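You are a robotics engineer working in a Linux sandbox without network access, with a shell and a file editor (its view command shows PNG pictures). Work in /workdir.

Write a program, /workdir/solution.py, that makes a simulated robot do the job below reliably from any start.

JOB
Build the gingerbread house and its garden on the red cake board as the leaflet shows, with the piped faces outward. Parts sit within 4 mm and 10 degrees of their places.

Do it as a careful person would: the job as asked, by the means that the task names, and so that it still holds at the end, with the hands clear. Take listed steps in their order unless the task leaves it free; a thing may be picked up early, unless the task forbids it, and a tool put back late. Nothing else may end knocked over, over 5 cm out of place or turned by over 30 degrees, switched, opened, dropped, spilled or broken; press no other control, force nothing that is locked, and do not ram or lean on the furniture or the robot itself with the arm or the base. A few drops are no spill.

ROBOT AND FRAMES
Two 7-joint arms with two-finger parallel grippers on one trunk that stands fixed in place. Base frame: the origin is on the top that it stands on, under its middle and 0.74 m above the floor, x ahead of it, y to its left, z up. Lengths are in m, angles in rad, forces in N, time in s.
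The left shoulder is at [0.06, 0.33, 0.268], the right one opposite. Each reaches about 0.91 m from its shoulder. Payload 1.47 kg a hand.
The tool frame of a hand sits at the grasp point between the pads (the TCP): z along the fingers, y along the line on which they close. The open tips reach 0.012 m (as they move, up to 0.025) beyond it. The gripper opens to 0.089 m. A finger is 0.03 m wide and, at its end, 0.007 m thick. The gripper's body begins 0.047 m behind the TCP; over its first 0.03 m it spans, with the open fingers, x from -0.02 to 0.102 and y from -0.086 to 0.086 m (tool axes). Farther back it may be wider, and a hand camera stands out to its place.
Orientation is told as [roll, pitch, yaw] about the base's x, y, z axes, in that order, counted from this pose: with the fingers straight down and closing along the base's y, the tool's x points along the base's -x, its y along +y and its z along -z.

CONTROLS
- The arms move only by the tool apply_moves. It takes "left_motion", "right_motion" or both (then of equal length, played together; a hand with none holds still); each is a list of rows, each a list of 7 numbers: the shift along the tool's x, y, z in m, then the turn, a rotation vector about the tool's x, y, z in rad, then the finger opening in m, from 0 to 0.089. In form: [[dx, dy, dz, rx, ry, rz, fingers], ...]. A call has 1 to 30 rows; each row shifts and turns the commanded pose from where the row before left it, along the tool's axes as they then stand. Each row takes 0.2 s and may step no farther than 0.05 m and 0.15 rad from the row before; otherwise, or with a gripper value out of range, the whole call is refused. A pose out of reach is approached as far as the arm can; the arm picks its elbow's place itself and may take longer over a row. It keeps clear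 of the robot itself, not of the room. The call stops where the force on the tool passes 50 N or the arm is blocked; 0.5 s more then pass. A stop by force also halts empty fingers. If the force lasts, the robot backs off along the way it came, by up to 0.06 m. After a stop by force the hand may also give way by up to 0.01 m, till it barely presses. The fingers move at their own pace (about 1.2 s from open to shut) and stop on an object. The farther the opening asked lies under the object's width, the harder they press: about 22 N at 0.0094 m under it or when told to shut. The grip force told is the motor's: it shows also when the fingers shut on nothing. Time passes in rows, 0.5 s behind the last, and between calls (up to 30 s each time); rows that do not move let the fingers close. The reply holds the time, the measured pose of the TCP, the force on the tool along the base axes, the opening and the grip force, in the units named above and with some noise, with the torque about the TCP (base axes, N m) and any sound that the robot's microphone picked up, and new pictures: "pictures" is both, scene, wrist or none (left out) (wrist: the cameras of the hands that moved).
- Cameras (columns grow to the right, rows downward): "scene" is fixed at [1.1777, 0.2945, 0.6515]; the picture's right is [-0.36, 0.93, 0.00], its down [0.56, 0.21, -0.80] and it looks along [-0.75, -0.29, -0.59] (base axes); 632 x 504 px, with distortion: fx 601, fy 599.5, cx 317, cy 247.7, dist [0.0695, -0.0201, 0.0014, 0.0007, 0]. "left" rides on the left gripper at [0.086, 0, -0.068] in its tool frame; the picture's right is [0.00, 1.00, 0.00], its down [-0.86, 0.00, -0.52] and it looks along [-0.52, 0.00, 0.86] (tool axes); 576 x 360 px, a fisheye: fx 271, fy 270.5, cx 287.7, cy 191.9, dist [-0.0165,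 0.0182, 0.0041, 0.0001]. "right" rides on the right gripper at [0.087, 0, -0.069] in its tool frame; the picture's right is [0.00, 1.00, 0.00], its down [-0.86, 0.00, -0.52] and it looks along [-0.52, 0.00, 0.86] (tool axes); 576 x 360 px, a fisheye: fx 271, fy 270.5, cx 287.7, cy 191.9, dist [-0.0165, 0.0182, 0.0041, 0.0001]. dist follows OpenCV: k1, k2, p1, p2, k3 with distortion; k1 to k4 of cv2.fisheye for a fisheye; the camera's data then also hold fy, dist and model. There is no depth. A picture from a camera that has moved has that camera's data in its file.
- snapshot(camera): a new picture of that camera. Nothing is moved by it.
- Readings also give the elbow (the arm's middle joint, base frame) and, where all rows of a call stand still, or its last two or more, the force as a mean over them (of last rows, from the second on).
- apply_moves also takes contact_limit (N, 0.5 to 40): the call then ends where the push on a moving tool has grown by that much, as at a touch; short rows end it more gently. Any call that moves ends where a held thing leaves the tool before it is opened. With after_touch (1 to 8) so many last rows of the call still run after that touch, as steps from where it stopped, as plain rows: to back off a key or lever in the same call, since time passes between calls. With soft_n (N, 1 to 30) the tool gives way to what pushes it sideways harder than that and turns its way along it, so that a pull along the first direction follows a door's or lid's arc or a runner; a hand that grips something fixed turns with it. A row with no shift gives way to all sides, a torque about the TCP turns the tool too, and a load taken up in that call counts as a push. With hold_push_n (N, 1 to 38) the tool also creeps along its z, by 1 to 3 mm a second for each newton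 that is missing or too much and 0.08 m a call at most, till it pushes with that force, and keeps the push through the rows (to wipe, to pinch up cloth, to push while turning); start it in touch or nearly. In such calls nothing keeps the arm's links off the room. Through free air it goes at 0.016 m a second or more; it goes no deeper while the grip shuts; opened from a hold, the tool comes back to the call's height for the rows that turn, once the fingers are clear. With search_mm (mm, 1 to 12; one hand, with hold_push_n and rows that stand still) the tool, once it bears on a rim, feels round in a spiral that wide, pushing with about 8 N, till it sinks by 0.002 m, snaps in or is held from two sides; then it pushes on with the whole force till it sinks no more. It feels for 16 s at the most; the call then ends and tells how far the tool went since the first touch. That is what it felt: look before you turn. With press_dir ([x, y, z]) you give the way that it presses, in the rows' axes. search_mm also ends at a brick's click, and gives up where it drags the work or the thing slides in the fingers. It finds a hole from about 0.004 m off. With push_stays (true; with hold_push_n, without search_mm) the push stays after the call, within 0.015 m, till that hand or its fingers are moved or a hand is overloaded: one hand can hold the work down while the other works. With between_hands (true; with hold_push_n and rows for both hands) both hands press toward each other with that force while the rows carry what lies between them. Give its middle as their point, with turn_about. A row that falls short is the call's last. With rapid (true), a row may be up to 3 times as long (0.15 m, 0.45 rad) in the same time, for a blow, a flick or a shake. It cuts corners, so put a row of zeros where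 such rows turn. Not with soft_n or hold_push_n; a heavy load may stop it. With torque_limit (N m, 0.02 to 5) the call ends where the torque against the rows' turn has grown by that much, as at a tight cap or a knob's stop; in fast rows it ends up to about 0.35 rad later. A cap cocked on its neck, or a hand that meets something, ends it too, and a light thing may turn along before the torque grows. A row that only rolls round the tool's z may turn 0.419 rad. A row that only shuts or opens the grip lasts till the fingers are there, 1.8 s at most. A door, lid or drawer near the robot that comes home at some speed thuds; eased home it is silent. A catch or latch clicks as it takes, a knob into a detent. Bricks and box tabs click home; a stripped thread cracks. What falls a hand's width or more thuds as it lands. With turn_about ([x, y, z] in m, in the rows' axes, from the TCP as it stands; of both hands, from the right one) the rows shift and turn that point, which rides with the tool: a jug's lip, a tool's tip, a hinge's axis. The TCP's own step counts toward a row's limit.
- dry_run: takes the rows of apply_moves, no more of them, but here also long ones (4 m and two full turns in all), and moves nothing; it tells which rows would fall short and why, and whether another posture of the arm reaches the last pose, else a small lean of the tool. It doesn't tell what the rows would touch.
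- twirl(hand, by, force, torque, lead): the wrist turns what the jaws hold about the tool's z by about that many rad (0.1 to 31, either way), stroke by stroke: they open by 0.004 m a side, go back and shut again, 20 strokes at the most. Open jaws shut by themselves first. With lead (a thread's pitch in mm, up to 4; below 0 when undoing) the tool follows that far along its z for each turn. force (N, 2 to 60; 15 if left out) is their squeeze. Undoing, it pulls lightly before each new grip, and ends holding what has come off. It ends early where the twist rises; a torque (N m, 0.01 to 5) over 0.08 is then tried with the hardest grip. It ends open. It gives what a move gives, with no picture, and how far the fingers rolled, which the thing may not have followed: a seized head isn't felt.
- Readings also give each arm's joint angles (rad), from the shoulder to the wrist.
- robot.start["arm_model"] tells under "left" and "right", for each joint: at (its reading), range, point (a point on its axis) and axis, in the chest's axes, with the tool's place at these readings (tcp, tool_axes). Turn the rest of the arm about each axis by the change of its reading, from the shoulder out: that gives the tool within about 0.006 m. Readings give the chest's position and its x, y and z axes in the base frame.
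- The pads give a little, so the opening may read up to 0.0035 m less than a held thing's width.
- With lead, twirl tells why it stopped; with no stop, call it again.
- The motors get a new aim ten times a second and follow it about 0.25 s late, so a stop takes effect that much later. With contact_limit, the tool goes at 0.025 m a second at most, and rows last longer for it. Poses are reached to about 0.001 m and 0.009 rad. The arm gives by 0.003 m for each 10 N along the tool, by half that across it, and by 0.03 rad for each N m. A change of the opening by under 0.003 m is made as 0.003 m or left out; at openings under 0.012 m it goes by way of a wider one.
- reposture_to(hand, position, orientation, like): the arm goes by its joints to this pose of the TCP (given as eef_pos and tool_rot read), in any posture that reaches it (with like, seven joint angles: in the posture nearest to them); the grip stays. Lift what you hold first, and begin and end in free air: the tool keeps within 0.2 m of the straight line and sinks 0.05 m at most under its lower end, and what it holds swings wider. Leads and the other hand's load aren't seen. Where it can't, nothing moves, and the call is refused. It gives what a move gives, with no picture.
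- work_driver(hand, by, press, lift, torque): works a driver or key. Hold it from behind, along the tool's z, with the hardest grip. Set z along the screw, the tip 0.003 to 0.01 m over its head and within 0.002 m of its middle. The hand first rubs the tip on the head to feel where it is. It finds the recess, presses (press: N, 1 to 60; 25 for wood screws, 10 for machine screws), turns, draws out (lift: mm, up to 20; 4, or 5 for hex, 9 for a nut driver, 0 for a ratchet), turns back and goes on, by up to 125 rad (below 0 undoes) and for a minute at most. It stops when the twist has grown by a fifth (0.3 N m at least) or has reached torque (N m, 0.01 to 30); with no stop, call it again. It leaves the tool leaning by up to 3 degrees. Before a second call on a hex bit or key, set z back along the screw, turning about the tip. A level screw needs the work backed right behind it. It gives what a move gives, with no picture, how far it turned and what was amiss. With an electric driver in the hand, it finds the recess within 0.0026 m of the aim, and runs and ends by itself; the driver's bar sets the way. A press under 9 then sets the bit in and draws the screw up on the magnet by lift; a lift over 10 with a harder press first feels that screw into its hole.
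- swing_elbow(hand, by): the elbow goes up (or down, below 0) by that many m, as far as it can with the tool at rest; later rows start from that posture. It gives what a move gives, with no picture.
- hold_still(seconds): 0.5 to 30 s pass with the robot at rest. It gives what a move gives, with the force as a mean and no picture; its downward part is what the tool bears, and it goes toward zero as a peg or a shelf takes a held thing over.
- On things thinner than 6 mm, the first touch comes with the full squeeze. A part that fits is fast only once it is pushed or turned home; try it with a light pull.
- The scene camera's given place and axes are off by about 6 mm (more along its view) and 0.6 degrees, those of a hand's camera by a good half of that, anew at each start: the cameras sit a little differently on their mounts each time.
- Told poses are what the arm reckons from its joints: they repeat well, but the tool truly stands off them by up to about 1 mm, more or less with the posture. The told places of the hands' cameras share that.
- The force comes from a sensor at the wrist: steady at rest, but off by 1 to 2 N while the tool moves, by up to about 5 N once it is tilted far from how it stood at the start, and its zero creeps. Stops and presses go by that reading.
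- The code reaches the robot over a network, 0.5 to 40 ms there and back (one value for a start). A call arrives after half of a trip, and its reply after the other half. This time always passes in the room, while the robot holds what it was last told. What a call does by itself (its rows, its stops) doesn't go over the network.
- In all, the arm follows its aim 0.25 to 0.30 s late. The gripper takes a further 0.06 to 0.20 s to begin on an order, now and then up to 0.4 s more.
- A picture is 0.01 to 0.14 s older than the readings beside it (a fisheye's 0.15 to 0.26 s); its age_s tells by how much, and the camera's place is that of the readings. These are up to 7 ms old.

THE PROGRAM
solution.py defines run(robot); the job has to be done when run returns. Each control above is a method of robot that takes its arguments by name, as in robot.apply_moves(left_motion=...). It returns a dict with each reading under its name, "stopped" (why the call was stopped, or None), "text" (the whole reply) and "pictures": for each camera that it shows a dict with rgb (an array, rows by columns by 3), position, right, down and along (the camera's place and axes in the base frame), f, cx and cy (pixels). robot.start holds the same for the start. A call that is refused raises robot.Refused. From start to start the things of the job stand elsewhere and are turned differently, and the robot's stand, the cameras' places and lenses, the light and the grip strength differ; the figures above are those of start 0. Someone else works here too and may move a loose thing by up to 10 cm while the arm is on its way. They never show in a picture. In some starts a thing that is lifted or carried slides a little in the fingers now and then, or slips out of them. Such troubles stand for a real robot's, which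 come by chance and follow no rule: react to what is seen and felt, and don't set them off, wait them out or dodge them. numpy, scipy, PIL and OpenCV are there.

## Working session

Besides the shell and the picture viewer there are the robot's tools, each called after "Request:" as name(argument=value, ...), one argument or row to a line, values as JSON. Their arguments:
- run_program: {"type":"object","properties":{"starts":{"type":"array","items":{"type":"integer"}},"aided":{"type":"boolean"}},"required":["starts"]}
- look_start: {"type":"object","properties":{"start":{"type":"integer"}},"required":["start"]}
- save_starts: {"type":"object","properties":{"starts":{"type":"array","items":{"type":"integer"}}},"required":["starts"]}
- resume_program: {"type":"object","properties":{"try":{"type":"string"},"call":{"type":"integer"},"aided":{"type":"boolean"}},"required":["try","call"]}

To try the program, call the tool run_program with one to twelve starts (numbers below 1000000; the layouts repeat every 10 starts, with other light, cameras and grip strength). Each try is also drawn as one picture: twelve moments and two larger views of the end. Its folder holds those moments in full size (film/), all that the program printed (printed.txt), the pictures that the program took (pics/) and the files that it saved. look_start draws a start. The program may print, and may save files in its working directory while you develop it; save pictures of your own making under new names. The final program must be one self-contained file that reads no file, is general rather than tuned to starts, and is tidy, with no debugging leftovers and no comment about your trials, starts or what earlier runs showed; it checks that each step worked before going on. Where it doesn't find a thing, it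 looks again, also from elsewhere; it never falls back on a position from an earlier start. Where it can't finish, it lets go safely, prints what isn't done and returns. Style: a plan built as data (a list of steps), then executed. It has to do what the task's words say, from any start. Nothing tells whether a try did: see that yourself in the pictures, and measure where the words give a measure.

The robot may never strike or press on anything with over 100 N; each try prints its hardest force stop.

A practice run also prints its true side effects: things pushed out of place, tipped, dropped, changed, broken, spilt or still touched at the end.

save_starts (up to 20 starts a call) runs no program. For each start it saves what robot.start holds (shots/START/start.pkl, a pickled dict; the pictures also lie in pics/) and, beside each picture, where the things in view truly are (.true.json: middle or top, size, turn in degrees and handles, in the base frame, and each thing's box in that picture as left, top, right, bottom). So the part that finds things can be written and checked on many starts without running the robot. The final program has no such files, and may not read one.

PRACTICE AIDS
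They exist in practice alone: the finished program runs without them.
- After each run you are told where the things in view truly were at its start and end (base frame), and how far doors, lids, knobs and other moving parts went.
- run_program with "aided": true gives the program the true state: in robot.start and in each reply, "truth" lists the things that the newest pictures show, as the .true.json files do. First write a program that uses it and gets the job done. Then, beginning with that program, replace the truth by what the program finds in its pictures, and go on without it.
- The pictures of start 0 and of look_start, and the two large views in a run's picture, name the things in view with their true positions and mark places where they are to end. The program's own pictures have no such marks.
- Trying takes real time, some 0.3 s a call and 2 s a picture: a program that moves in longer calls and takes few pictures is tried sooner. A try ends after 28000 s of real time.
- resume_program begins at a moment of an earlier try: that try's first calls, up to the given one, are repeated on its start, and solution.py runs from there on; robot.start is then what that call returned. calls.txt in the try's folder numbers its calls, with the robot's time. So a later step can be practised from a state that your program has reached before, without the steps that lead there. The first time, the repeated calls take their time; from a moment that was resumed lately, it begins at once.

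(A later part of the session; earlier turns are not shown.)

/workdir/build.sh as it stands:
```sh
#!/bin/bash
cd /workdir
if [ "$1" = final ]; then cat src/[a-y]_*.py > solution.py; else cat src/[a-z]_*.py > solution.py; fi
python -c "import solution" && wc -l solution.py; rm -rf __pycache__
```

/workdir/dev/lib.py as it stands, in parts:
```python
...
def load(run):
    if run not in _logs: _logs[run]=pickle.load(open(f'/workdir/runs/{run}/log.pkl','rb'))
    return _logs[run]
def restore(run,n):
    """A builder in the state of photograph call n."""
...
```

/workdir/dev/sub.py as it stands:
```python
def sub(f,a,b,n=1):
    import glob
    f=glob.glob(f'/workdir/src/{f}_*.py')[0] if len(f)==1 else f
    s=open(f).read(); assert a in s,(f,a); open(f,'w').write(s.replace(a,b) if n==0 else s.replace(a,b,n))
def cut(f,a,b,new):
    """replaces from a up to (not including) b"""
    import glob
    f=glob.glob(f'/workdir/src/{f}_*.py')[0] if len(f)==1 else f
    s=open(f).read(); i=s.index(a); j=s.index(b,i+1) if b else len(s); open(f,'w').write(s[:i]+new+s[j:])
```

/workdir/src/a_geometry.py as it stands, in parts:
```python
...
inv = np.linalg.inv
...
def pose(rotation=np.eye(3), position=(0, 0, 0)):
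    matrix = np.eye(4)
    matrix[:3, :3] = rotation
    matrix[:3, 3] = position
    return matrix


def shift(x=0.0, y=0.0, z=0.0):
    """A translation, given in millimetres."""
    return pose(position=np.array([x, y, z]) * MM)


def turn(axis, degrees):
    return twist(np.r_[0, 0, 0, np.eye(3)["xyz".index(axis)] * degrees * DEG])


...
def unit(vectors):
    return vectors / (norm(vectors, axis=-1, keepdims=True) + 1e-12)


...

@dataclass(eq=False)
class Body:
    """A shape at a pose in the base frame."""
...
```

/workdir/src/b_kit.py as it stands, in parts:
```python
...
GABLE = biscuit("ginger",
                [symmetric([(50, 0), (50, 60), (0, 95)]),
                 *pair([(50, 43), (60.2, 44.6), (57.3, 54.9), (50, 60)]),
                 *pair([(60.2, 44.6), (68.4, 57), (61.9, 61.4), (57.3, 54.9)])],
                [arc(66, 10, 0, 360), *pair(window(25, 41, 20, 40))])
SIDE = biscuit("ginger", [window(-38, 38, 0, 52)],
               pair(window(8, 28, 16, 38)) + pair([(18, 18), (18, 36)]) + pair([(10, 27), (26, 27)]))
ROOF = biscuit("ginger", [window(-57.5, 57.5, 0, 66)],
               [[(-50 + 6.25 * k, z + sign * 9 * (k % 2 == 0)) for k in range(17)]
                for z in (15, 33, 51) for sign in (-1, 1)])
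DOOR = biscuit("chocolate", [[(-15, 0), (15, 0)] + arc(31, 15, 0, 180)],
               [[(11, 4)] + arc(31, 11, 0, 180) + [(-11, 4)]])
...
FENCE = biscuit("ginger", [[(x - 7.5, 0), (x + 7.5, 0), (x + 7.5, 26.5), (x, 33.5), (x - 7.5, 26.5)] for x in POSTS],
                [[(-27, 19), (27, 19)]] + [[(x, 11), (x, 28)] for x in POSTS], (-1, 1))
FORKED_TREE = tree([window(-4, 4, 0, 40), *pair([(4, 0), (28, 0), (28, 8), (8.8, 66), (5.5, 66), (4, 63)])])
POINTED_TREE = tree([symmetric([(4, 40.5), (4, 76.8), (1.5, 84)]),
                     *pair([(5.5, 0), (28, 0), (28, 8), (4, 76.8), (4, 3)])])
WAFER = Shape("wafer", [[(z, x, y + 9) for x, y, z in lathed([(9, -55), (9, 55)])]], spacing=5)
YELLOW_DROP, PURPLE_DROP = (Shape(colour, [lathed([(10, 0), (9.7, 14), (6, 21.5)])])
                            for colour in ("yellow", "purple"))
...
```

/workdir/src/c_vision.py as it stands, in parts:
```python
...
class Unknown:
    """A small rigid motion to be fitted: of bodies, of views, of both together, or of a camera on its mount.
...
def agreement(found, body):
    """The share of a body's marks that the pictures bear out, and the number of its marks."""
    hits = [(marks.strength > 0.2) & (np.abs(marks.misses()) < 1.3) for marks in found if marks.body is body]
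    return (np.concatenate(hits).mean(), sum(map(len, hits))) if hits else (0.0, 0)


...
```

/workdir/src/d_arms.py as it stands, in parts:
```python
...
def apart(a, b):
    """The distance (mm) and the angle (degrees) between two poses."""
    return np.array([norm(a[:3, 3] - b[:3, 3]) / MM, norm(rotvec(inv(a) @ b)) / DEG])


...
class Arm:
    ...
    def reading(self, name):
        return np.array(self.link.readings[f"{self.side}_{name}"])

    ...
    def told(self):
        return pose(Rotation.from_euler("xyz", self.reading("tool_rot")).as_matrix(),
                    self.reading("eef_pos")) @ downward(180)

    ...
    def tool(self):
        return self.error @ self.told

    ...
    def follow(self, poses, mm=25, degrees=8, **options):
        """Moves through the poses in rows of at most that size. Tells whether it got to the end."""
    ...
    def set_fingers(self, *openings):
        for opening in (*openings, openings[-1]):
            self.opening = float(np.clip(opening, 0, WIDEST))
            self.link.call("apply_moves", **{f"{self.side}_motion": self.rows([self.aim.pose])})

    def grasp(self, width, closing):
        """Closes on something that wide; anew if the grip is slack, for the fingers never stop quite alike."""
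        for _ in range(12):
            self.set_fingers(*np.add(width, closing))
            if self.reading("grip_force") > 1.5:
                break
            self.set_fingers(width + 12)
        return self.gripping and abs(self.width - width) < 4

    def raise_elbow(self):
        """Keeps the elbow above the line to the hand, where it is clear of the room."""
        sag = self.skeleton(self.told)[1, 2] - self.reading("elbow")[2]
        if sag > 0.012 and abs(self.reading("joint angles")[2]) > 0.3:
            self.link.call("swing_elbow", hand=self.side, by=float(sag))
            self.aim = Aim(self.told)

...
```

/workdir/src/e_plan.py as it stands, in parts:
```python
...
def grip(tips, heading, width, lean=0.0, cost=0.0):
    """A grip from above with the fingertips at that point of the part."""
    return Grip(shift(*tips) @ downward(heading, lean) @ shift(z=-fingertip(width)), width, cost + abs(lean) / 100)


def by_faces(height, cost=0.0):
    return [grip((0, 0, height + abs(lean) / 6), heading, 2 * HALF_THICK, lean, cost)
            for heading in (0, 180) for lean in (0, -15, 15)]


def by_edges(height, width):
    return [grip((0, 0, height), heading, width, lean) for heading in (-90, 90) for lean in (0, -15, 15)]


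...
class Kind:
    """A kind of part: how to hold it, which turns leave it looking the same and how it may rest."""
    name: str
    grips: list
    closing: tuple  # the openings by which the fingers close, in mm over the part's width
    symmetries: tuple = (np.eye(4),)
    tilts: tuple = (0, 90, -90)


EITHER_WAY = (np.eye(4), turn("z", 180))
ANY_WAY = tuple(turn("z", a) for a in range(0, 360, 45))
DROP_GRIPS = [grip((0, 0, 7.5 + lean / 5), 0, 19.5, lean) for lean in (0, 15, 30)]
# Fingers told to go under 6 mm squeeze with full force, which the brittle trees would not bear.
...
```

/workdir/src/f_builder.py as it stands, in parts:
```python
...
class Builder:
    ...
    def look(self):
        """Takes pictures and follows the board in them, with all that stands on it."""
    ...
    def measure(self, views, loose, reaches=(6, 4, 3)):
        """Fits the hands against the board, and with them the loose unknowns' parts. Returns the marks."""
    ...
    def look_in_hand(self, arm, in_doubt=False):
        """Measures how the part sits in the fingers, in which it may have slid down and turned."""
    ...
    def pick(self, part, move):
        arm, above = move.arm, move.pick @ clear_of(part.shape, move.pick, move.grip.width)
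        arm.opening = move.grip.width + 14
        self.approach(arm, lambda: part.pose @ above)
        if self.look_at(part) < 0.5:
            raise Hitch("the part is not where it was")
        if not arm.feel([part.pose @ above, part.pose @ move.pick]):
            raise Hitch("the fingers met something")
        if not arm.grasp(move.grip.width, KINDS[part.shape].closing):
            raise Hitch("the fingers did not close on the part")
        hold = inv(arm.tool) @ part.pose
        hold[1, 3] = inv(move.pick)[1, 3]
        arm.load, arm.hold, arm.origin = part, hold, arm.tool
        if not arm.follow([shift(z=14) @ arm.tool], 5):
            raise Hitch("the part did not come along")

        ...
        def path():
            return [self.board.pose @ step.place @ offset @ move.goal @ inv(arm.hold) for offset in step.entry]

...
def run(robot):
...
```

```bash
cd /workdir; cat dev/exp5.py; cat dev/r5.py; ls dev; cat dev/sub.py; cat lg lr
```

```text
def _run(robot):
    import os
    b = Builder(robot); b.survey()
    rng = np.random.default_rng(int.from_bytes(os.urandom(4), 'big'))
    res = []
    def order(arm, o):
        arm.opening = float(o); t = b.link.readings['time_s']
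        rep = b.link.call("apply_moves", **{f"{arm.side}_motion": arm.rows([arm.aim.pose])})
        return (round(arm.width, 1), float(arm.reading('grip_force')), round(rep['time_s'] - t, 1), 'heard' in rep)
    for name, sgn in (('right forked tree', 1), ('right pointed tree', 1), ('left forked tree', -1), ('left pointed tree', -1)):
        step = next(s for s in PLAN if s.name == name)
        part = max((p for p in b.parts if p.shape is step.shape), key=lambda p: sgn * p.centre[1])
        move = b.choose(part, step); arm = move.arm
        above = move.pick @ clear_of(part.shape, move.pick, 7)
        arm.opening = 21
        b.travel(arm, part.pose @ above); b.look_at(part)
        arm.feel([part.pose @ above, part.pose @ move.pick])
        for k, ask in enumerate([6.5] * 10 + [6.2] * 30 + [5.9] * 30 + [5.6] * 30 + [4.4] * 20):
            start = rng.uniform(11, 14); y = 0
            if k % 5 == 0:
                order(arm, 14); arm.follow([part.pose @ move.pick @ shift(y=rng.normal() * .4)]); order(arm, 19)
            p = order(arm, start); r = order(arm, ask)
            res.append((name, arm.side, ask, start, p[0], *r))
            if r[3]: break
        arm.set_fingers(20); arm.follow([part.pose @ above], 6)
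    pickle.dump(res, open('res.pkl', 'wb'))
import pickle,glob,collections,numpy as np,sys
for f in sorted(glob.glob(f'/workdir/runs/{sys.argv[1]}*/res.pkl')):
    res=pickle.load(open(f,'rb')); print(f[-10:-8])
    for ask in sorted({r[2] for r in res},reverse=True):
        R=[r for r in res if r[2]==ask]; F=np.array([r[6] for r in R])
        print('  ',ask,len(R),'F',np.percentile(F[F<13],(0,10,50,90,100)).round(1) if (F<13).any() else '','jumps',['%s:%.1f/%.1f>%.0fN %.1fs%s'%(r[0].split()[1][0],r[3],r[4],r[6],r[7],'!' if r[8] else '') for r in R if r[6]>=13 or r[8]])
D0.pkl
base.py
bench.py
c1.py
crop.py
e1.py
e2.py
e3.py
e4.py
e5.py
e6.py
e7.py
exp1.py
exp2.py
exp3.py
exp4.py
exp5.py
fake.py
g1.py
gr.py
gr2.py
gr3.py
gr4.py
ins.py
k1.py
lib.py
mont.py
mot0.py
r5.py
rep.py
scan.py
show.py
sol009.py
sub.py
t1.py
t2.py
t3.py
t4.py
t5.py
t6.py
t7.py
t8.py
v1.py
v2.py
v3.py
def sub(f,a,b,n=1):
    import glob
    f=glob.glob(f'/workdir/src/{f}_*.py')[0] if len(f)==1 else f
    s=open(f).read(); assert a in s,(f,a); open(f,'w').write(s.replace(a,b) if n==0 else s.replace(a,b,n))
def cut(f,a,b,new):
    """replaces from a up to (not including) b"""
    import glob
    f=glob.glob(f'/workdir/src/{f}_*.py')[0] if len(f)==1 else f
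    s=open(f).read(); i=s.index(a); j=s.index(b,i+1) if b else len(s); open(f,'w').write(s[:i]+new+s[j:])
#!/bin/bash
# lg run from to
sed -n "/$2/,/${3:-HITCH}/p" /workdir/runs/$1/log.txt | sed 's/ q \[[^]]*\]//; s/  */ /g; s/apply //' | cut -c1-${W:-230}
#!/bin/bash
# lr run first last : log lines by call number
awk -v a=$2 -v b=$3 '{ if (match($0,/^\[ *[0-9]+/)) n=substr($0,2,RLENGTH-1)+0; if (n>=a && n<=b) print }' /workdir/runs/$1/log.txt | grep -v -E '^  |^$|Traceback' | sed "$([ -n "$Q" ] || echo 's/ q \[[^]]*\]//;') s/  */ /g; s/apply //; s/\[ /[/g; s/ \]/]/g; s/^\[\([0-9]*\) [0-9.]*\]/\1/; s/fit .* \(\[[^]]*\] |\)/fit \1/" | cut -c1-${W:-200}
```

```bash
cd /workdir; ls; ls runs 2>/dev/null | tail -5; cat dev/fake.py; cat dev/lib.py
```

```text
build.sh
dev
lg
lr
pics
runs
shots
solution.py
src
start0
v
019_start0
020_start27
020_start34
020_start37
020_start43
# kinematic stand-in robot: checks the logic and the planner without pictures
import sys; sys.path.insert(0,'/workdir'); import os; os.chdir('/tmp')
import pickle,json,numpy as np, solution as S
from scipy.spatial.transform import Rotation
from lib import truth_board
k=int(sys.argv[1]) if len(sys.argv)>1 else 0
B=truth_board(json.load(open(f'/workdir/shots/{k}/pics/000_scene.true.json'))['things'])
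class Fake:
    replay=True
    class Refused(Exception): pass
    def __init__(s):
        s.start=pickle.load(open(f'/workdir/shots/{k}/start.pkl','rb')); s.r=dict(s.start)
    def apply_moves(s,**a):
        for h in('left','right'):
            if h+'_motion' not in a: continue
            M=S.pose(Rotation.from_euler('xyz',s.r[h+'_tool_rot']).as_matrix(),s.r[h+'_eef_pos'])@S.downward(180)
            assert 0<len(a[h+'_motion'])<=30
            for row in a[h+'_motion']:
                assert np.linalg.norm(row[:3])<=.05 and np.linalg.norm(row[3:6])<=.15; M=M@S.twist(row[:6])
            s.r[h+'_eef_pos']=M[:3,3]; s.r[h+'_tool_rot']=Rotation.from_matrix((M@S.inv(S.downward(180)))[:3,:3]).as_euler('xyz')
            arm=[x for x in S._S['b'].arms if x.side==h][0]
            s.r[h+'_width']=max(row[6],W.get(h,0)/1000); s.r[h+'_grip_force']=5; s.r[h+'_joint angles']=[0]*6+[-arm.sense*arm.wrist(M)[3]]
        s.r['time_s']+=.5+.2*len(a.get('left_motion',a.get('right_motion')))
        return dict(s.r)
    def dry_run(s,**a): return {'text':'every row is in reach'}
W={}
def calibrate(self,views,r):
    M=B@S.inv(self.board.pose)
    for b in self.scene: b.pose=M@b.pose
S.Builder.look=S.Builder.look_at=S.Builder.look_in_hand=lambda *a,**k:1.0; S.Builder.calibrate=calibrate; S.Builder.inspect=lambda *a:None
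S.Arm.gripping=True; S.Builder.find_kit=lambda s:(calibrate(s,0,0),True)[1]
ch=S.Builder.choose
def choose(self,*a):
    m=ch(self,*a)
    if m: W[m.arm.side]=m.grip.width
    return m
S.Builder.choose=choose
S.run(Fake())
import glob,pickle,json,time,sys,os
os.environ['OMP_NUM_THREADS']='1';os.environ['OPENBLAS_NUM_THREADS']='1'
for f in sorted(glob.glob('/workdir/src/[a-y]_*.py')): exec(compile(open(f).read(),f,'exec'))
np.set_printoptions(precision=2,suppress=True,linewidth=170)
def six(M): return np.r_[M[:3,3]/MM,rotvec(M)/DEG].round(2)
def draw(view,found,sc=2,crop=None):
    im=cv2.resize(np.clip(view.raw,0,255).astype(np.uint8)[...,::-1],None,fx=sc,fy=sc,interpolation=cv2.INTER_CUBIC)
    for m in found:
        if m.view is not view: continue
        px=view.project(m.points); ms=m.misses()
        for p,q,s,e in zip(px,m.found,m.strength,ms):
            a=tuple(((p+.5)*sc-.5).round().astype(int).tolist());b=tuple(((q+.5)*sc-.5).round().astype(int).tolist())
            c=(0,255,0) if s>.2 and abs(e)<1.3 else (255,0,255) if s>.2 else (255,120,0)
            cv2.circle(im,a,1,c,-1)
            if s>.2: cv2.line(im,a,b,c)
    if crop is not None: im=im[crop[1]*sc:crop[3]*sc,crop[0]*sc:crop[2]*sc]
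    return im[::-1,::-1].copy() if view.fisheye else im
def sheet(ims,cols,out='/workdir/v/a.png'):
    H=max(i.shape[0] for i in ims);W=max(i.shape[1] for i in ims)
    rows=-(-len(ims)//cols);M=np.zeros((rows*H,cols*W,3),np.uint8)
    for k,i in enumerate(ims): M[k//cols*H:k//cols*H+i.shape[0],k%cols*W:k%cols*W+i.shape[1]]=i
    cv2.imwrite(out,M)
def truth_board(th):
    nom=np.array([[0,0],[-235,105],[235,105],[-235,40],[235,40],[-205,-25],[205,-25],[-340,40],[-305,-25],[-295,-90],[-200,-90],[305,-25],[295,-90],[200,-90],[0,-165],[-190,-155]])/1000
    tr=np.array([t['centre'][:2] for t in th]); a=(nom-nom.mean(0))@[1,1j]; b=(tr-tr.mean(0))@[1,1j]
    R=turn('z',np.angle((b*a.conj()).sum())/DEG)
    return pose(R[:3,:3],[*(tr.mean(0)-R[:2,:2]@nom.mean(0)),0])
class Replay:
    class Refused(Exception): pass
    def __init__(s,start,reply): s.start=start; s.reply=reply
    def apply_moves(s,**k): return s.reply
_logs={}
def load(run):
    if run not in _logs: _logs[run]=pickle.load(open(f'/workdir/runs/{run}/log.pkl','rb'))
    return _logs[run]
def restore(run,n):
    """A builder in the state of photograph call n."""
    start,log=load(run); c,a,r=log[n-1]; st=a['state']
    b=Builder(Replay({**start,**r},r))
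    b.board.pose=b.guides.pose=st['board']; b.tray.pose=b.racks.pose=st['tray']
    for x in b.room: x.pose=st['tray']
    for p,q in zip(b.parts,st['poses']): p.pose=q
    for cam,m in zip([x.camera for x in b.arms]+[b.scene_camera],st['mounts']): cam.mount=m
    for arm,k in zip(b.arms,st['loads']):
        if k is not None: arm.load=b.parts[k]; arm.hold=inv(arm.tool)@arm.load.pose
    b.placed={s:b.parts[st['placed'][s.name]] for s in PLAN if s.name in st['placed']}
    return b
def around(view,found,point,half=80,N=400):
    c=view.project(point); h=half*MM*view.focal[0]/norm(point-view.pose[:3,3]); s=N/2/h*(-1 if view.fisheye else 1)
    A=np.array([[s,0,N/2-s*c[0]],[0,s,N/2-s*c[1]]])
    im=cv2.warpAffine(np.clip(view.raw,0,255).astype(np.uint8)[...,::-1].copy(),A,(N,N),flags=cv2.INTER_CUBIC)
    for m in found:
        if m.view is not view: continue
        for p,q,st,e in zip(view.project(m.points),m.found,m.strength,m.misses()):
            a,b=(tuple((A@[*x,1]).round().astype(int).tolist()) for x in (p,q))
            col=(0,255,0) if st>.2 and abs(e)<1.3 else (255,0,255) if st>.2 else (255,120,0)
            cv2.circle(im,a,1,col,-1)
            if st>.2: cv2.line(im,a,b,col)
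    return im
```

```bash
cd /workdir; cat dev/bench.py dev/ins.py; nproc; ls runs | tr '\n' ' '
```

```text
# bench.py what runs... : vision decisions on the logged pictures
from lib import *
import lib, collections
from multiprocessing import Pool
def bbox(p): P=moved(p.pose,p.shape.corners); return (P.min(0)+P.max(0))/2
def true_off(r,p):
    ts=[t for t in r.get('truth',[]) if KINDS[p.shape].name.split()[0] in t['name']]
    d=min([np.array(t['centre'])-bbox(p) for t in ts],key=norm,default=np.ones(3))
    return d
def nominal(b,step):
    p=b.placed[step]; return min((b.board.pose@step.place@s for s in KINDS[p.shape].symmetries),key=lambda m:apart(m,p.pose).sum())
def work(arg):
    what,run=arg; start,log=load(run); out=[]; rng=np.random.default_rng(1)
    for n,(c,a,r) in enumerate(log,1):
        if isinstance(r,str) or 'state' not in a: continue
        by=a['state']['by']; tag=f'{run[1:3]}/{run.split("start")[1]}:{n}'
        if what=='inspect' and 'inspect' in by:
            b=restore(run,n)
            if not b.placed: continue
            views=b.look(); N={s:nominal(b,s) for s in b.placed}
            for s,p in b.placed.items(): p.pose=N[s]
            f=b.measure(views,[Unknown(pose(position=p.centre),1.5,2,[p]) for p in b.placed.values()])
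            for s,p in b.placed.items():
                C=pose(position=p.shape.centre); out.append((s.name,tag,*agreement(f,p),*apart(N[s]@C,p.pose@C)))
        if what=='pick' and 'look_at' in by:
            b=restore(run,n); p=min([p for p in b.parts if p not in b.placed.values()],key=lambda p:min(norm(p.centre-moved(x.tool,(0,0,.06))) for x in b.arms))
            s=b.look_at(p); d=true_off(r,p); out.append((KINDS[p.shape].name,tag,s,0,norm(d[:2])/MM*(norm(d)<.02),apart(p.pose,turn('z',rotvec(p.pose)[2]/DEG))[1]))
        if what in('hand','slid') and 'look_in_hand' in by:
            b=restore(run,n); arm=[x for x in b.arms if x.load][0]; p=arm.load; d=norm(true_off(r,p))
            if .002<d<.03: continue
            h=arm.hold
            if what=='slid':
                g=-arm.tool[2,:3]*(1,0,1); m=unit(g)*rng.uniform(2.5,7.5)+(rng.normal()*1.5,0,0)
                arm.hold=inv(shift(*m)@about((0,0,.015),turn('y',rng.normal()*2.5)))@h
            b.look_in_hand(arm); foot=[(p.shape.low[0],0,0),(p.shape.high[0],0,0)]
            e=(moved(inv(h)@arm.hold,foot)-foot)/MM
            out.append((KINDS[p.shape].name,tag,1,0,np.abs(e[:,:2]).max(),np.abs(e[:,2]).max()))
    return out
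if __name__=='__main__':
    what=sys.argv[1]; runs=[os.path.basename(r) for a in sys.argv[2:] for r in sorted(glob.glob('/workdir/runs/'+a+'*'))]
    with Pool(4) as P: res=sum(P.map(work,[(what,r) for r in runs],1),[])
    G=collections.defaultdict(list)
    for r in res: G[r[0]].append(r)
    for k,v in G.items():
        A=np.array([x[2:] for x in v],float); w=lambda i,f:v[f(A[:,i])][1]
        print('%-18s n%3d'%(k[:18],len(v)),('share %.2f min %.2f %s'%(np.median(A[:,0]),A[:,0].min(),w(0,np.argmin)) if A[:,0].min()<1 else ''),('cnt>=%d'%A[:,1].min() if A[:,1].max() else ''),'| %.1f %.1f max %.1f %s | %.1f %.1f max %.1f %s'%(*np.percentile(A[:,2],(50,85,100)),w(2,np.argmax),*np.percentile(A[:,3],(50,85,100)),w(3,np.argmax)))
import sys,glob,re,collections,numpy as np
D=collections.defaultdict(list)
for pat in sys.argv[1:]:
  for f in sorted(glob.glob(f'/workdir/runs/{pat}*/log.txt')):
    for l in open(f):
        if 'INSPECT' in l:
            for i,m in enumerate(re.findall(r'(\w+):([\d.]+)/(\d+)/([\d.]+)/(\d+)',l)):
                D[(i,m[0])].append([float(x) for x in m[1:]])
for k,v in D.items():
    v=np.array(v); print(k,len(v),'share min %.2f med %.2f'%(v[:,0].min(),np.median(v[:,0])),'count min %d med %d'%(v[:,1].min(),np.median(v[:,1])),'mm max %.1f deg max %d'%(v[:,2].max(),v[:,3].max()))
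2
002_start1 003_start0 004_start0 005_start0 006_start0 006_start1 006_start2 006_start3 006_start4 006_start6 007_start0 008_start0 009_start0 009_start1 009_start2 009_start3 010_start0 010_start3 010_start5 010_start7 011_start0 011_start2 011_start5 012_start2 012_start5 013_start0 013_start2 013_start3 013_start7 014_start0 014_start2 014_start3 014_start7 015_start21 015_start22 015_start24 015_start25 015_start26 015_start27 015_start28 015_start29 016_start0 016_start2 016_start5 016_start7 017_start21 017_start24 017_start26 017_start27 018_start30 018_start31 018_start32 018_start33 018_start34 018_start35 018_start36 018_start37 018_start38 018_start39 018_start40 018_start43 019_start0 020_start27 020_start34 020_start37 020_start43 
```

```bash
cd /workdir/dev; cat > /tmp/ed.py <<'EOF'
from sub import *
cut('d','    def grasp(self','    def raise_elbow','''    def grasp(self, width, squeeze):
        """Closes on something that wide; anew if the grip is slack, for the fingers never stop quite alike."""
        self.set_fingers(width - squeeze)
        for _ in range(4):
            if self.reading("grip_force") < 1.5:
                self.set_fingers(width + 12, width - squeeze)

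    def pinch(self, width, squeeze):
        """Closes on something brittle. Fingers that meet a thin thing well short of their goal squeeze with full
        force, so they close a little farther each time, and the hand moves over where only one of them bears."""
        self.set_fingers(width + 6)
        unloaded = self.reading("contact_force")
        for opening in (width + 1.2, width + 0.2, *np.linspace(width - 0.3, width - squeeze, 12)):
            self.set_fingers(opening)
            push = (self.reading("contact_force") - unloaded) @ self.told[:3, 1]
            if opening < width and abs(push) < 0.8 and self.reading("grip_force") > 1.5:
                return
            self.set_fingers(width + 6)
            if abs(push) > 0.4:
                self.follow([self.error @ self.aim.pose @ shift(y=np.clip(push / 2, -1, 1))])

''')
sub('e','''    closing: tuple  # the openings by which the fingers close, in mm over the part's width
    symmetries: tuple = (np.eye(4),)
    tilts: tuple = (0, 90, -90)
''','''    squeeze: float  # mm by which the fingers are told to close under the part's width
    symmetries: tuple = (np.eye(4),)
    tilts: tuple = (0, 90, -90)
    brittle: bool = False
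''')
cut('e','DROP_GRIPS =','@dataclass(eq=False)\nclass Step','''DROP_GRIPS = [grip((ahead, 0, 7.5 + lean / 5), 0, 19.5, lean, cost)
              for ahead, lean, cost in ((0, 0, 0), (7, 15, 0), (8, 30, 0), (0, 15, 0.4), (0, 30, 0.6))]
KINDS = {
    GABLE: Kind("gable", by_faces(66), 4.5),
    SIDE: Kind("side panel", by_faces(28), 4.5),
    DOOR: Kind("door", [grip((0, -12.5, 13), -90, 30, -8), grip((0, -12.5, 13), 90, 30, 8)], 5),
    ROOF: Kind("roof panel", by_faces(52), 4.5, (np.eye(4), shift(z=66) @ turn("y", 180))),
    WAFER: Kind("wafer roll", [grip((0, 0, 5.5), 0, 18)], 3, EITHER_WAY, (0,)),
    FORKED_TREE: Kind("forked tree", by_faces(38), 1, EITHER_WAY, brittle=True),
    POINTED_TREE: Kind("pointed tree", by_faces(67.5), 1, EITHER_WAY, brittle=True),
    FENCE: Kind("fence", by_edges(11, 60) + by_faces(12, 0.5), 4, EITHER_WAY),
    YELLOW_DROP: Kind("yellow drop", DROP_GRIPS, 3, ANY_WAY, (0, 90)),
    PURPLE_DROP: Kind("purple drop", DROP_GRIPS, 3, ANY_WAY, (0, 90)),
}


''')
sub('f','''        if not arm.grasp(move.grip.width, KINDS[part.shape].closing):
            raise''','''        kind = KINDS[part.shape]
        (arm.pinch if kind.brittle else arm.grasp)(move.grip.width, kind.squeeze)
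        if not arm.gripping or abs(arm.width - move.grip.width) > 4:
            raise''')
EOF
python /tmp/ed.py 2>&1 || PYTHONPATH=. python /tmp/ed.py; cd ..; ./build.sh; cd dev; for k in 0 5; do timeout 280 python fake.py $k; grep -A1 -E 'STEP.*(drop|tree)' /tmp/log.txt | grep -v '^--' | head -0; grep -E 'STEP|move' /tmp/log.txt | tail -20 | cut -c14- | paste - - | sed 's/  */ /g'; done
```

```text
Traceback (most recent call last):
  File "/tmp/ed.py", line 1, in <module>
    from sub import *
ModuleNotFoundError: No module named 'sub'
1449 solution.py
The house and its garden are built.
real 29 cpu 24
STEP left forked tree	 move left [ 0. 0. 62.7 180. 0. 0. ] [0. 0. 0. 0. 0. 0.]
STEP right forked tree	 move left [ 0. 0. 62.7 180. 0. 0. ] [0. 0. 0. 0. 0. 0.]
STEP left pointed tree	 move left [ 0. 0. 92.2 180. 0. 0. ] [ 0. 0. 0. 0. 0. 180.]
STEP right pointed tree	 move left [ -6.4 0. 93.9 178.5 0. 23.5] [ 0. 0. 0. 0. 0. 180.]
STEP left fence	 move right [ 0. 0. 31.8 127.3 -127.3 -0. ] [0. 0. 0. 0. 0. 0.]
STEP right fence	 move left [ 0. 0. 31.8 127.3 -127.3 -0. ] [0. 0. 0. 0. 0. 0.]
STEP back left drop	 move right [ 0. -0. 32.5 127.3 -127.3 -0. ] [0. 0. 0. 0. 0. 0.]
STEP back right drop	 move left [ 0. -0. 32.5 127.3 -127.3 -0. ] [0. 0. 0. 0. 0. 0.]
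STEP front left drop	 move right [ 0. -0. 32.5 127.3 -127.3 -0. ] [0. 0. 0. 0. 0. 0.]
STEP front right drop	 move left [ 0.4 -0.4 34.6 159.8 -66.2 21. ] [0. 0. 0. 0. 0. 0.]
The house and its garden are built.
real 52 cpu 28
STEP left forked tree	 move left [ 0. 0. 62.7 180. 0. 0. ] [0. 0. 0. 0. 0. 0.]
STEP right forked tree	 move left [ 0. 0. 62.7 180. -0. -0. ] [0. 0. 0. 0. 0. 0.]
STEP left pointed tree	 move left [ -0. -0. 92.2 0. 180. 0. ] [0. 0. 0. 0. 0. 0.]
STEP right pointed tree	 move left [ -6.4 0. 93.9 178.5 -0. 23.5] [ 0. 0. 0. -0. -0. -180.]
STEP left fence	 move right [ -0. 0. 31.8 127.3 127.3 0. ] [0. 0. 0. 0. 0. 0.]
STEP right fence	 move left [ 0. -0. 31.8 127.3 -127.3 -0. ] [0. 0. 0. 0. 0. 0.]
STEP back left drop	 move right [ 0. -0. 32.5 127.3 -127.3 -0. ] [0. 0. 0. 0. 0. 0.]
STEP back right drop	 move left [ 0. -0. 32.5 127.3 -127.3 -0. ] [0. 0. 0. 0. 0. 0.]
STEP front left drop	 move right [ 0. -0. 32.5 127.3 -127.3 -0. ] [0. 0. 0. 0. 0. 0.]
STEP front right drop	 move left [ 0.4 -0.4 34.6 159.8 -66.2 21. ] [0. 0. 0. 0. 0. 0.]
```

```bash
cd /workdir/dev; cat > b2.py <<'EOF'
# inspection: firm against loose fits; seated trees
from lib import *
from bench import nominal
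from multiprocessing import Pool
def work(run):
    start,log=load(run); out=[]; rng=np.random.default_rng(1)
    for n,(c,a,r) in enumerate(log,1):
        if isinstance(r,str) or 'state' not in a: continue
        by=a['state']['by']; tag=f'{run[1:3]}/{run.split("start")[1]}:{n}'
        if 'inspect' in by:
          for mode in (0,1):
            b=restore(run,n)
            if not b.placed: continue
            views=b.look(); last=list(b.placed)[-1]; d=np.zeros(3)
            if mode:
                d=unit(rng.normal(size=3))*7; b.placed[last].pose=shift(*d)@b.placed[last].pose
            N={s:p.pose for s,p in b.placed.items()}
            f=b.measure(views,[Unknown(pose(position=p.centre),.15,.2,[p]) for p in b.placed.values()],(3,3))
            A={s:agreement(f,p) for s,p in b.placed.items()}
            f=b.measure(views,[Unknown(pose(position=p.centre),1.5,3,[p]) for p in b.placed.values()],(4,3,3))
            for s,p in b.placed.items():
                C=pose(position=p.shape.centre)
                if not mode or s is last: out.append(('ins%d'%mode,s.name,tag,*A[s],*agreement(f,p),*apart(N[s]@C,p.pose@C)))
        if 'put' in by and 'approach' not in by:
            b=restore(run,n); arm=[x for x in b.arms if x.load][0]; p=arm.load
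            if not KINDS[p.shape].brittle: continue
            h=arm.hold; mode='look_in_hand' in by
            if mode: arm.hold=inv(arm.tool)@shift(z=-rng.uniform(5,8))@arm.tool@h
            b.look_in_hand(arm,True); e=inv(h)@arm.hold
            out.append(('seat%d'%mode,KINDS[p.shape].name,tag,*apart(inv(h),inv(arm.hold))))
    return out
if __name__=='__main__':
    runs=[os.path.basename(r) for a in sys.argv[1:] for r in sorted(glob.glob('/workdir/runs/'+a+'*'))]
    with Pool(2) as P: res=sum(P.map(work,runs,1),[])
    pickle.dump(res,open('/tmp/b2.pkl','wb'))
EOF
nohup nice python b2.py 018 017 > /tmp/b2.out 2>&1 &
sleep 45; cat /tmp/b2.out
```

```text
(no output)
```

Request:
run_program(
  starts=[34,36,37,40,35,44,46,47],
  aided=true,
)

```text
start 34: the simulator could not run this start; take another

start 36: the simulator could not run this start; take another

start 37: the simulator could not run this start; take another

start 40: the simulator could not run this start; take another

start 35: the program ran to its end; ended at 978 s after 461 calls; force stops 0; side effects: none; picture: runs/021_start35/film.png
truly, at the start (base frame, m): red cake board middle [0.444, 0.07, 0.02], turned 43.0 degrees; gingerbread gable middle [0.201, -0.014, 0.058], turned 43.0 degrees; gingerbread gable middle [0.544, 0.307, 0.058], turned 43.0 degrees; gingerbread roof panel middle [0.245, -0.061, 0.043], turned 43.0 degrees; gingerbread roof panel middle [0.588, 0.26, 0.043], turned 43.0 degrees; gingerbread side panel middle [0.311, -0.088, 0.036], turned 43.0 degrees; gingerbread side panel middle [0.611, 0.192, 0.036], turned 43.0 degrees; chocolate door middle [0.168, -0.133, 0.033], turned 43.0 degrees; forked tree biscuit middle [0.238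, -0.157, 0.043], turned 43.0 degrees; pointed tree biscuit middle [0.29, -0.197, 0.052], turned 43.0 degrees; gingerbread fence middle [0.359, -0.132, 0.026], turned 43.0 degrees; forked tree biscuit middle [0.684, 0.26, 0.043], turned 43.0 degrees; pointed tree biscuit middle [0.721, 0.206, 0.052], turned 43.0 degrees; gingerbread fence middle [0.651, 0.141, 0.026], turned 43.0 degrees; wafer roll middle [0.557, -0.05, 0.019], turned -47.0 degrees; yellow fruit drop middle [0.411, -0.173, 0.021], turned 43.0 degrees
truly, at the end (base frame, m): red cake board middle [0.444, 0.07, 0.02], turned 43.0 degrees; gingerbread gable middle [0.444, 0.07, 0.07], turned 43.0 degrees; gingerbread gable middle [0.386, 0.132, 0.07], turned -136.0 degrees; gingerbread roof panel middle [0.392, 0.079, 0.098], turned -47.0 degrees; gingerbread roof panel middle [0.438, 0.123, 0.098], turned 133.0 degrees; gingerbread side panel middle [0.381, 0.069, 0.048], turned -47.0 degrees; gingerbread side panel middle [0.448, 0.133, 0.048], turned 133.0 degrees; chocolate door middle [0.449, 0.064, 0.045], turned 43.0 degrees; forked tree biscuit middle [0.342, 0.033, 0.055], turned 44.0 degrees; pointed tree biscuit middle [0.343, 0.033, 0.064], turned -47.0 degrees; gingerbread fence middle [0.436, -0.054, 0.038], turned 43.0 degrees; forked tree biscuit middle [0.488, 0.169, 0.055], turned 43.0 degrees; pointed tree biscuit middle [0.488, 0.17, 0.064], turned -46.0 degrees; gingerbread fence middle [0.568, 0.069, 0.038], turned 43.0 degrees; wafer roll middle [0.415, 0.1, 0.126], turned -136.0 degrees; yellow fruit drop middle [0.457, 0.016, 0.033], turned 43.0 degrees
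The house and its garden are built.
real 2981 cpu 296

start 44: the simulator could not run this start; take another

start 46: the program ran to its end; ended at 997 s after 453 calls; force stops 0; side effects: none; picture: runs/021_start46/film.png
truly, at the start (base frame, m): red cake board middle [0.451, 0.049, 0.02], turned 45.0 degrees; gingerbread gable middle [0.211, -0.044, 0.058], turned 45.0 degrees; gingerbread gable middle [0.541, 0.291, 0.058], turned 45.0 degrees; gingerbread roof panel middle [0.258, -0.09, 0.043], turned 45.0 degrees; gingerbread roof panel middle [0.587, 0.245, 0.043], turned 45.0 degrees; gingerbread side panel middle [0.325, -0.114, 0.036], turned 45.0 degrees; gingerbread side panel middle [0.613, 0.178, 0.036], turned 45.0 degrees; chocolate door middle [0.184, -0.165, 0.033], turned 45.0 degrees; forked tree biscuit middle [0.255, -0.185, 0.043], turned 45.0 degrees; pointed tree biscuit middle [0.308, -0.224, 0.052], turned 45.0 degrees; gingerbread fence middle [0.375, -0.156, 0.026], turned 45.0 degrees; forked tree biscuit middle [0.683, 0.249, 0.043], turned 45.0 degrees; pointed tree biscuit middle [0.722, 0.197, 0.052], turned 45.0 degrees; gingerbread fence middle [0.655, 0.129, 0.026], turned 45.0 degrees; wafer roll middle [0.569, -0.066, 0.019], turned -45.0 degrees; yellow fruit drop middle [0.428, -0.195, 0.021], turned 45.0 degrees
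truly, at the end (base frame, m): red cake board middle [0.451, 0.049, 0.02], turned 45.0 degrees; gingerbread gable middle [0.451, 0.049, 0.07], turned 46.0 degrees; gingerbread gable middle [0.39, 0.109, 0.07], turned -135.0 degrees; gingerbread roof panel middle [0.399, 0.056, 0.098], turned -44.0 degrees; gingerbread roof panel middle [0.444, 0.102, 0.099], turned 136.0 degrees; gingerbread side panel middle [0.389, 0.045, 0.048], turned -45.0 degrees; gingerbread side panel middle [0.453, 0.113, 0.048], turned 136.0 degrees; chocolate door middle [0.456, 0.044, 0.045], turned 46.0 degrees; forked tree biscuit middle [0.351, 0.008, 0.055], turned 45.0 degrees; pointed tree biscuit middle [0.351, 0.008, 0.064], turned -45.0 degrees; gingerbread fence middle [0.449, -0.074, 0.038], turned 46.0 degrees; forked tree biscuit middle [0.491, 0.151, 0.055], turned 45.0 degrees; pointed tree biscuit middle [0.491, 0.152, 0.064], turned -45.0 degrees; gingerbread fence middle [0.575, 0.054, 0.038], turned 46.0 degrees; wafer roll middle [0.421, 0.079, 0.126], turned -134.0 degrees; yellow fruit drop middle [0.466, -0.004, 0.033], turned 45.0 degrees
The house and its garden are built.
real 3021 cpu 317

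start 47: the simulator could not run this start; take another
```

```bash
cd /workdir; free -m; cat /sys/fs/cgroup/memory.max /sys/fs/cgroup/memory.events 2>/dev/null; cat /tmp/b2.out; ls -la /tmp/b2.pkl; ps aux --sort=-rss | head -5 | cut -c1-160; ls -d runs/021*; ls runs/021*; df -h /workdir /tmp; du -sh runs
```

```text
               total        used        free      shared  buff/cache   available
Mem:            3984        1906        1664          13         657        2078
Swap:              0           0           0
USER       PID %CPU %MEM    VSZ   RSS TTY      STAT START   TIME COMMAND
runs/021_start34
runs/021_start35
runs/021_start36
runs/021_start37
runs/021_start40
runs/021_start44
runs/021_start46
runs/021_start47
runs/021_start34:
log.txt
pics
printed.txt
solution.py

runs/021_start35:
calls.txt
film
film.png
log.pkl
log.txt
pics
printed.txt
solution.py

runs/021_start36:
log.txt
pics
printed.txt
solution.py

runs/021_start37:
log.txt
pics
printed.txt
solution.py

runs/021_start40:
log.txt
pics
printed.txt
solution.py

runs/021_start44:
log.txt
pics
printed.txt
solution.py

runs/021_start46:
calls.txt
film
film.png
log.pkl
log.txt
pics
printed.txt
solution.py

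runs/021_start47:
log.txt
pics
printed.txt
solution.py
Filesystem      Size  Used Avail Use% Mounted on
/dev/vda        252G   12G   70G  14% /
/dev/vda        252G   12G   70G  14% /
9.9G	runsls: cannot access '/tmp/b2.pkl': No such file or directory
```

```bash
cd /workdir; kill 6047 6049 10960; sleep 1; free -m | head -2; for r in runs/021*; do echo $r $(stat -c %y $r/log.txt | cut -c12-19) $(grep -c PLACED $r/log.txt) $(tail -1 $r/log.txt | cut -c1-60); cat $r/printed.txt | head -5; done; dmesg 2>/dev/null | tail -5
```

```text
               total        used        free      shared  buff/cache   available
Mem:            3984         413        3170          13         643        3571
runs/021_start34 06:29:47 6 [160 342.9] apply l 10 c3 [-235.9 40.4 114.1] q [
runs/021_start35 07:02:53 18 [461 978.0] PLACED front right drop
The house and its garden are built.
real 2981 cpu 296
runs/021_start36 06:18:32 4 [136 290.6] apply l 2 [ 0. -24.1 74.2] q [ 0.3 0
runs/021_start37 06:37:28 6 [167 418.0] apply l 10 c3 [-234.7 39.8 113.9] q [
runs/021_start40 06:18:37 5 [154 313.4] apply l 2 c3 [250. 50. 169.4] q [-0.3
runs/021_start44 06:18:37 5 [150 304.4] apply l 7 c4 [ -2.3 41.7 124.3] q [ 0.2
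runs/021_start46 07:03:00 18 [453 997.1] PLACED front right drop
The house and its garden are built.
real 3021 cpu 317
runs/021_start47 06:29:47 6 [163 371.6] apply l 10 c3 [-234.3 40.8 115.1] q [
```

```bash
cd /workdir; W=150 ./lg 021_start35 "STEP left forked" "PLACED left pointed" | head -90
```

```text
[196 501.7] STEP left forked tree
[197 509.6] r 30 [-956.4 -392.2 199. ] F [-0.1 -0.3 -0. ] w 88.4 0.0 
[198 510.5] r 1 [-987. -375.5 200.6] F [-0.3 -0.2 -0. ] w 88.4 0.1 
[199 511.8] swing r 0 [-988.1 -374.9 201.3] F [-0.5 -0.1 0.3] w 88.4 0.1 
[200 513.4] repos r 0 [-988.6 -375.2 201.1] F [-0.5 -0.1 -0. ] w 88.4 0.0 
[201 513.4] move left [ 0. 0. 62.7 180. 0. 0. ] [0. 0. 0. 0. 0. 0.]
[202 519.1] l 19 [-305.4 -25.3 174.5] F [-0.1 -0.2 0.2] w 20.7 0.0 
[204 523.5] l 13 c3 [-305. -25.4 115. ] F [0.3 0.2 0. ] w 20.7 0.1 
[205 524.4] fit 0.2 s [ 0.1 0.2 -0.1] [0. 0. 0.] [ 0. -0. 0.1] [-0.6 0.1 -0. -0.1 -0.2 0.2] | white:0.00/0,0.00/0,0.95/626 forke:0.81/96,0.00/0,0.89/5
[206 527.6] l 10 c3 [-305.9 -24.7 72.5] F [0.4 0.2 0.4] w 20.7 0.1 
[207 528.7] l 1 [-305.7 -24.6 72.6] F [0.4 0.2 0.1] w 12.9 0.1 
[208 529.6] l 1 [-305.7 -24.6 72.6] F [0.3 0.2 0.1] w 12.9 0.1 
[209 530.8] l 1 [-305.7 -24.6 72.5] F [0.1 0.1 0.2] w 7.8 0.0 
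[210 531.7] l 1 [-305.7 -24.6 72.5] F [0.3 0. 0.2] w 7.8 0.0 
[211 532.8] l 1 [-305.7 -24.6 72.4] F [0.1 0. 0.2] w 12.6 0.0 
[212 533.7] l 1 [-305.7 -24.6 72.4] F [0.2 0.2 0.1] w 12.6 0.1 
[213 534.8] l 1 [-305.7 -24.6 72.4] F [0.3 0.2 0.3] w 7.0 0.3 
[214 535.7] l 1 [-305.7 -24.6 72.4] F [0.3 0. 0.4] w 7.0 0.1 
[215 536.8] l 1 [-305.7 -24.5 72.4] F [0.3 0.2 0.2] w 12.9 0.1 
[216 537.7] l 1 [-305.7 -24.6 72.4] F [0.2 0.1 0.2] w 12.9 0.1 
[217 538.8] l 1 [-305.7 -24.5 72.4] F [0.3 0.2 0.2] w 6.7 2.6 
[218 539.7] l 1 [-305.7 -24.5 72.4] F [0.2 0.1 0.3] w 6.7 2.9 
[219 541.0] l 3 [-305.4 -24.4 86.5] F [0.3 0.2 0. ] w 6.7 2.3 
[220 544.5] l 13 [-99.8 42.1 123.6] F [0.1 0.1 0.1] w 7.0 2.3 
[222 547.5] l 5 c3 [-99.8 42.4 99.4] F [0.4 0. 0.2] w 6.7 2.7 
[223 554.2] r 30 [-203.8 -220.3 154.1] F [-0. 0.1 0.2] w 88.4 0.1 
[224 555.1] r 1 [-190.3 -195.6 149.5] F [ 0.1 -0.1 0.3] w 88.4 0.0 
[225 557.5] repos r 0 [-190.6 -195.9 149.3] F [-0.3 -0. 0.5] w 88.4 0.0 
[226 558.4] fit 0.3 s [ 0.3 0.1 -0. ] [-0.4 -0.3 -0.4] [ 0.4 0. -0.2] [ 0.1 -0.2 0. 0.1 0. -0.1] | white:0.53/101,0.91/481,0.95/618 forke:0.83/24,0.83
[226 558.4] wide [ 0. -0.1 0.4 0. 1.7 -0. ] 0.82/122
[227 561.3] l 6 c4 [-100.2 42.1 89.3] F [0.3 0.4 0.2] w 6.7 2.7 TOUCH row 6 
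[228 562.6] l 3 [-100.3 41.9 87.6] F [-0.1 0.4 0.5] w 7.0 2.4 
[229 564.0] l 3 c4 [-100.8 42.5 84.9] F [0.3 0.2 0. ] w 6.7 2.6 
[231 566.4] l 1 [-100.8 42.6 85. ] F [ 0.4 -0.1 0.3] w 12.9 0.0 
[232 567.3] l 1 [-100.8 42.6 84.9] F [0.4 0. 0.4] w 12.9 0.1 
[233 569.6] l 8 [-100.7 43.3 126.7] F [ 0.3 0. -0.1] w 12.9 0.0 
[234 573.6] l 13 [249. 49.9 173.8] F [ 0.6 -0.3 0.1] w 88.4 0.1 
[235 574.6] l 1 c3 [248.7 50.9 170. ] F [ 0.6 -0. -0.1] w 88.4 0.1 
[236 575.5] fit 0.7 s [ 0.1 -0. -0.5] [-0.4 -0.4 -0.4] [ 0.3 -0. -0.1] [-0.2 0.2 -0.4 -0.5 -0.2 -0.1] | white:0.82/498,0.92/480,0.95/617 gable:0.86/21
[236 575.5] INSPECT gab:0.87/109/0.5/1 gab:0.83/72/1.9/3 sid:0.60/5/1.1/3 sid:0.85/82/1.7/1 doo:0.78/85/1.2/1 roo:0.95/684/1.4/0 roo:0.66/77/0.7/3 waf
[236 575.5] PLACED left forked tree
[236 575.5] STEP right forked tree
[237 575.5] move left [ 0. 0. 62.7 180. -0. -0. ] [0. 0. 0. 0. 0. 0.]
[238 578.7] l 5 [305.4 -24.9 115.5] F [ 0.5 -0.1 0.4] w 21.5 0.1 
[239 579.6] l 1 c3 [304.9 -24.4 115.4] F [0.4 0.2 0.3] w 21.5 0.1 
[240 580.5] fit 0.3 s [ 0. 0.4 -0.5] [-0.3 -0.3 -0.4] [ 0.4 -0. -0.2] [ 0.3 0.4 0. -0.2 -0.2 1.4] | white:0.84/62,0.93/473,0.95/617 forke:0.80/94,0.00
[241 583.9] l 10 c3 [304.6 -24. 73.1] F [0.4 0. 0.2] w 21.5 0.0 
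[242 585.0] l 1 [304.6 -24. 73. ] F [ 0.5 -0.2 0.4] w 13.7 0.1 
[243 585.9] l 1 [304.6 -24. 73. ] F [ 0.5 -0.1 0.4] w 13.7 0.0 
[244 587.0] l 1 [304.6 -24. 73. ] F [0.4 0. 0.2] w 8.9 0.2 
[245 587.9] l 1 [304.6 -24. 73. ] F [0.4 0. 0.4] w 8.9 0.1 
[246 589.0] l 1 [304.6 -24. 73. ] F [0.5 0.1 0.3] w 12.9 0.0 
[247 589.9] l 1 [304.6 -24. 73. ] F [0.4 0. 0.3] w 12.9 0.0 
[248 591.2] l 1 [304.6 -24. 73. ] F [ 0.4 -0.1 0.3] w 8.1 0.1 
[249 592.2] l 1 [304.6 -24. 73. ] F [0.5 0.1 0.3] w 8.1 0.0 
[250 593.3] l 1 [304.6 -24. 73. ] F [0.6 0. 0.3] w 12.9 0.1 
[251 594.2] l 1 [304.6 -24. 73. ] F [ 0.5 -0.1 0.4] w 12.9 0.0 
[252 595.3] l 1 [304.7 -24.1 73. ] F [0.4 0. 0.5] w 7.0 2.7 
[253 596.2] l 1 [304.6 -24. 73. ] F [0.6 0. 0.4] w 7.0 3.2 
[254 597.6] l 3 [304.9 -24. 86.6] F [0.3 0. 0. ] w 7.0 2.9 
[255 601.0] l 13 [ 99.3 42.6 121.7] F [ 0.4 0.3 -0.1] w 7.0 3.1 
[257 604.0] l 5 c3 [100.5 42.3 100.1] F [ 0.6 -0.1 0.1] w 7.0 2.8 
[258 604.9] fit 0.5 s [ 0.2 0.1 -0.2] [-0.4 -0.5 -0.5] [ 0.2 -0. -0. ] [-0. -0.1 0.1 0. -0. -0.1] | white:0.74/363,0.92/473,0.96/586 forke:0.87/38,0.5
[258 604.9] wide [ 0.9 -0.1 2.3 0. -2.6 -0. ] 0.85/114
[259 608.0] l 7 c4 [98.1 41.8 86.7] F [0.3 0.2 0.1] w 7.0 3.0 
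[261 610.5] l 1 [98.2 41.8 86.9] F [0.5 0.2 0.2] w 14.1 0.1 
[262 611.4] l 1 [98.2 41.8 86.9] F [0.3 0.2 0.3] w 14.1 0.1 
[263 613.5] l 7 [ 97. 41.7 127.6] F [0.3 0. 0.2] w 14.1 0.0 
[264 616.6] l 6 [249.1 49.6 170.1] F [ 0.2 -0.3 -0.2] w 88.8 0.1 
[265 617.9] repos l 0 [248.8 49.4 170.3] F [ 0.7 -0.1 -0.2] w 88.8 0.0 
[266 618.9] fit 0.6 s [ 0.2 -0. -0.5] [-0.4 -0.4 -0.5] [ 0.2 -0. -0.1] [-0.2 0.2 -0.4 -0.6 -0.4 -0.1] | white:0.80/483,0.93/471,0.97/593 gable:0.95/21
[266 618.9] INSPECT gab:0.91/108/0.5/1 gab:0.82/62/1.8/2 sid:0.75/4/1.0/3 sid:0.88/72/1.6/1 doo:0.71/86/1.1/1 roo:0.95/684/1.3/0 roo:0.63/78/1.0/4 waf
[266 618.9] PLACED right forked tree
[266 618.9] STEP left pointed tree
[267 627.5] r 30 [-956.4 -393.3 198.9] F [-0.2 0.5 0.7] w 88.4 0.1 
[268 628.5] r 1 [-987.7 -374.8 200.5] F [-0.5 0.5 0.2] w 88.4 0.1 
[269 629.8] swing r 0 [-987. -374.9 199.9] F [-0.6 0.5 0.6] w 88.4 0.0 
[270 632.2] repos r 0 [-986.9 -375.3 200.1] F [-0.4 0.2 0.7] w 88.4 0.2 
[271 632.2] move left [ 0. 0. 92.2 180. 0. 0. ] [ 0. 0. 0. 0. 0. 180.]
[272 638.4] l 19 [-296.4 -87.7 133.9] F [0.4 0.2 0.3] w 20.7 0.0 
[273 639.3] l 1 c3 [-294.3 -89.9 134. ] F [ 0.6 -0.1 0.3] w 20.7 0.1 
[274 640.2] fit 0.2 s [ 0. 0. -0.] [0. 0. 0.] [ 0. -0. 0.] [-0.6 0.1 -0. 0. -0.3 0.5] | white:0.00/0,0.00/0,0.97/593 point:0.85/119,0.00/0,0.95/78
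[275 642.9] l 8 c3 [-295.2 -88.7 102. ] F [0.5 0.1 0.4] w 20.7 0.1 
[276 644.0] l 1 [-295.2 -88.7 102. ] F [0.4 0. 0.4] w 12.9 0.1 
[277 644.9] l 1 [-295.2 -88.7 102. ] F [0.6 0.1 0.5] w 12.9 0.1 
[278 646.2] l 1 [-295.2 -88.7 102. ] F [0.6 0.2 0.3] w 8.1 0.0 
[279 647.2] l 1 [-295.2 -88.7 102. ] F [0.6 0. 0.3] w 8.1 0.0 
[280 648.3] l 1 [-295.2 -88.7 101.9] F [0.6 0.1 0.5] w 13.3 0.1 
[281 649.2] l 1 [-295.2 -88.7 101.9] F [ 0.6 -0. 0.5] w 13.3 0.1 
[282 650.3] l 1 [-295.2 -88.7 101.9] F [ 0.6 -0. 0.5] w 7.0 2.3 
```

```bash
cd /workdir/dev; sed -i "s/    if run not in _logs: _logs\[run\]=/    if run not in _logs: _logs.clear(); _logs[run]=/" lib.py; sed -i 's/Pool(4)/Pool(2)/' bench.py; rm -rf ../runs/021_start{34,36,37,40,44,47}; timeout 570 python b2.py 018_start3[0-58] 018_start43 021; ls -la /tmp/b2.pkl
```

```text
-rw-r--r-- 1 agent agent 186901 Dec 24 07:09 /tmp/b2.pkl
```

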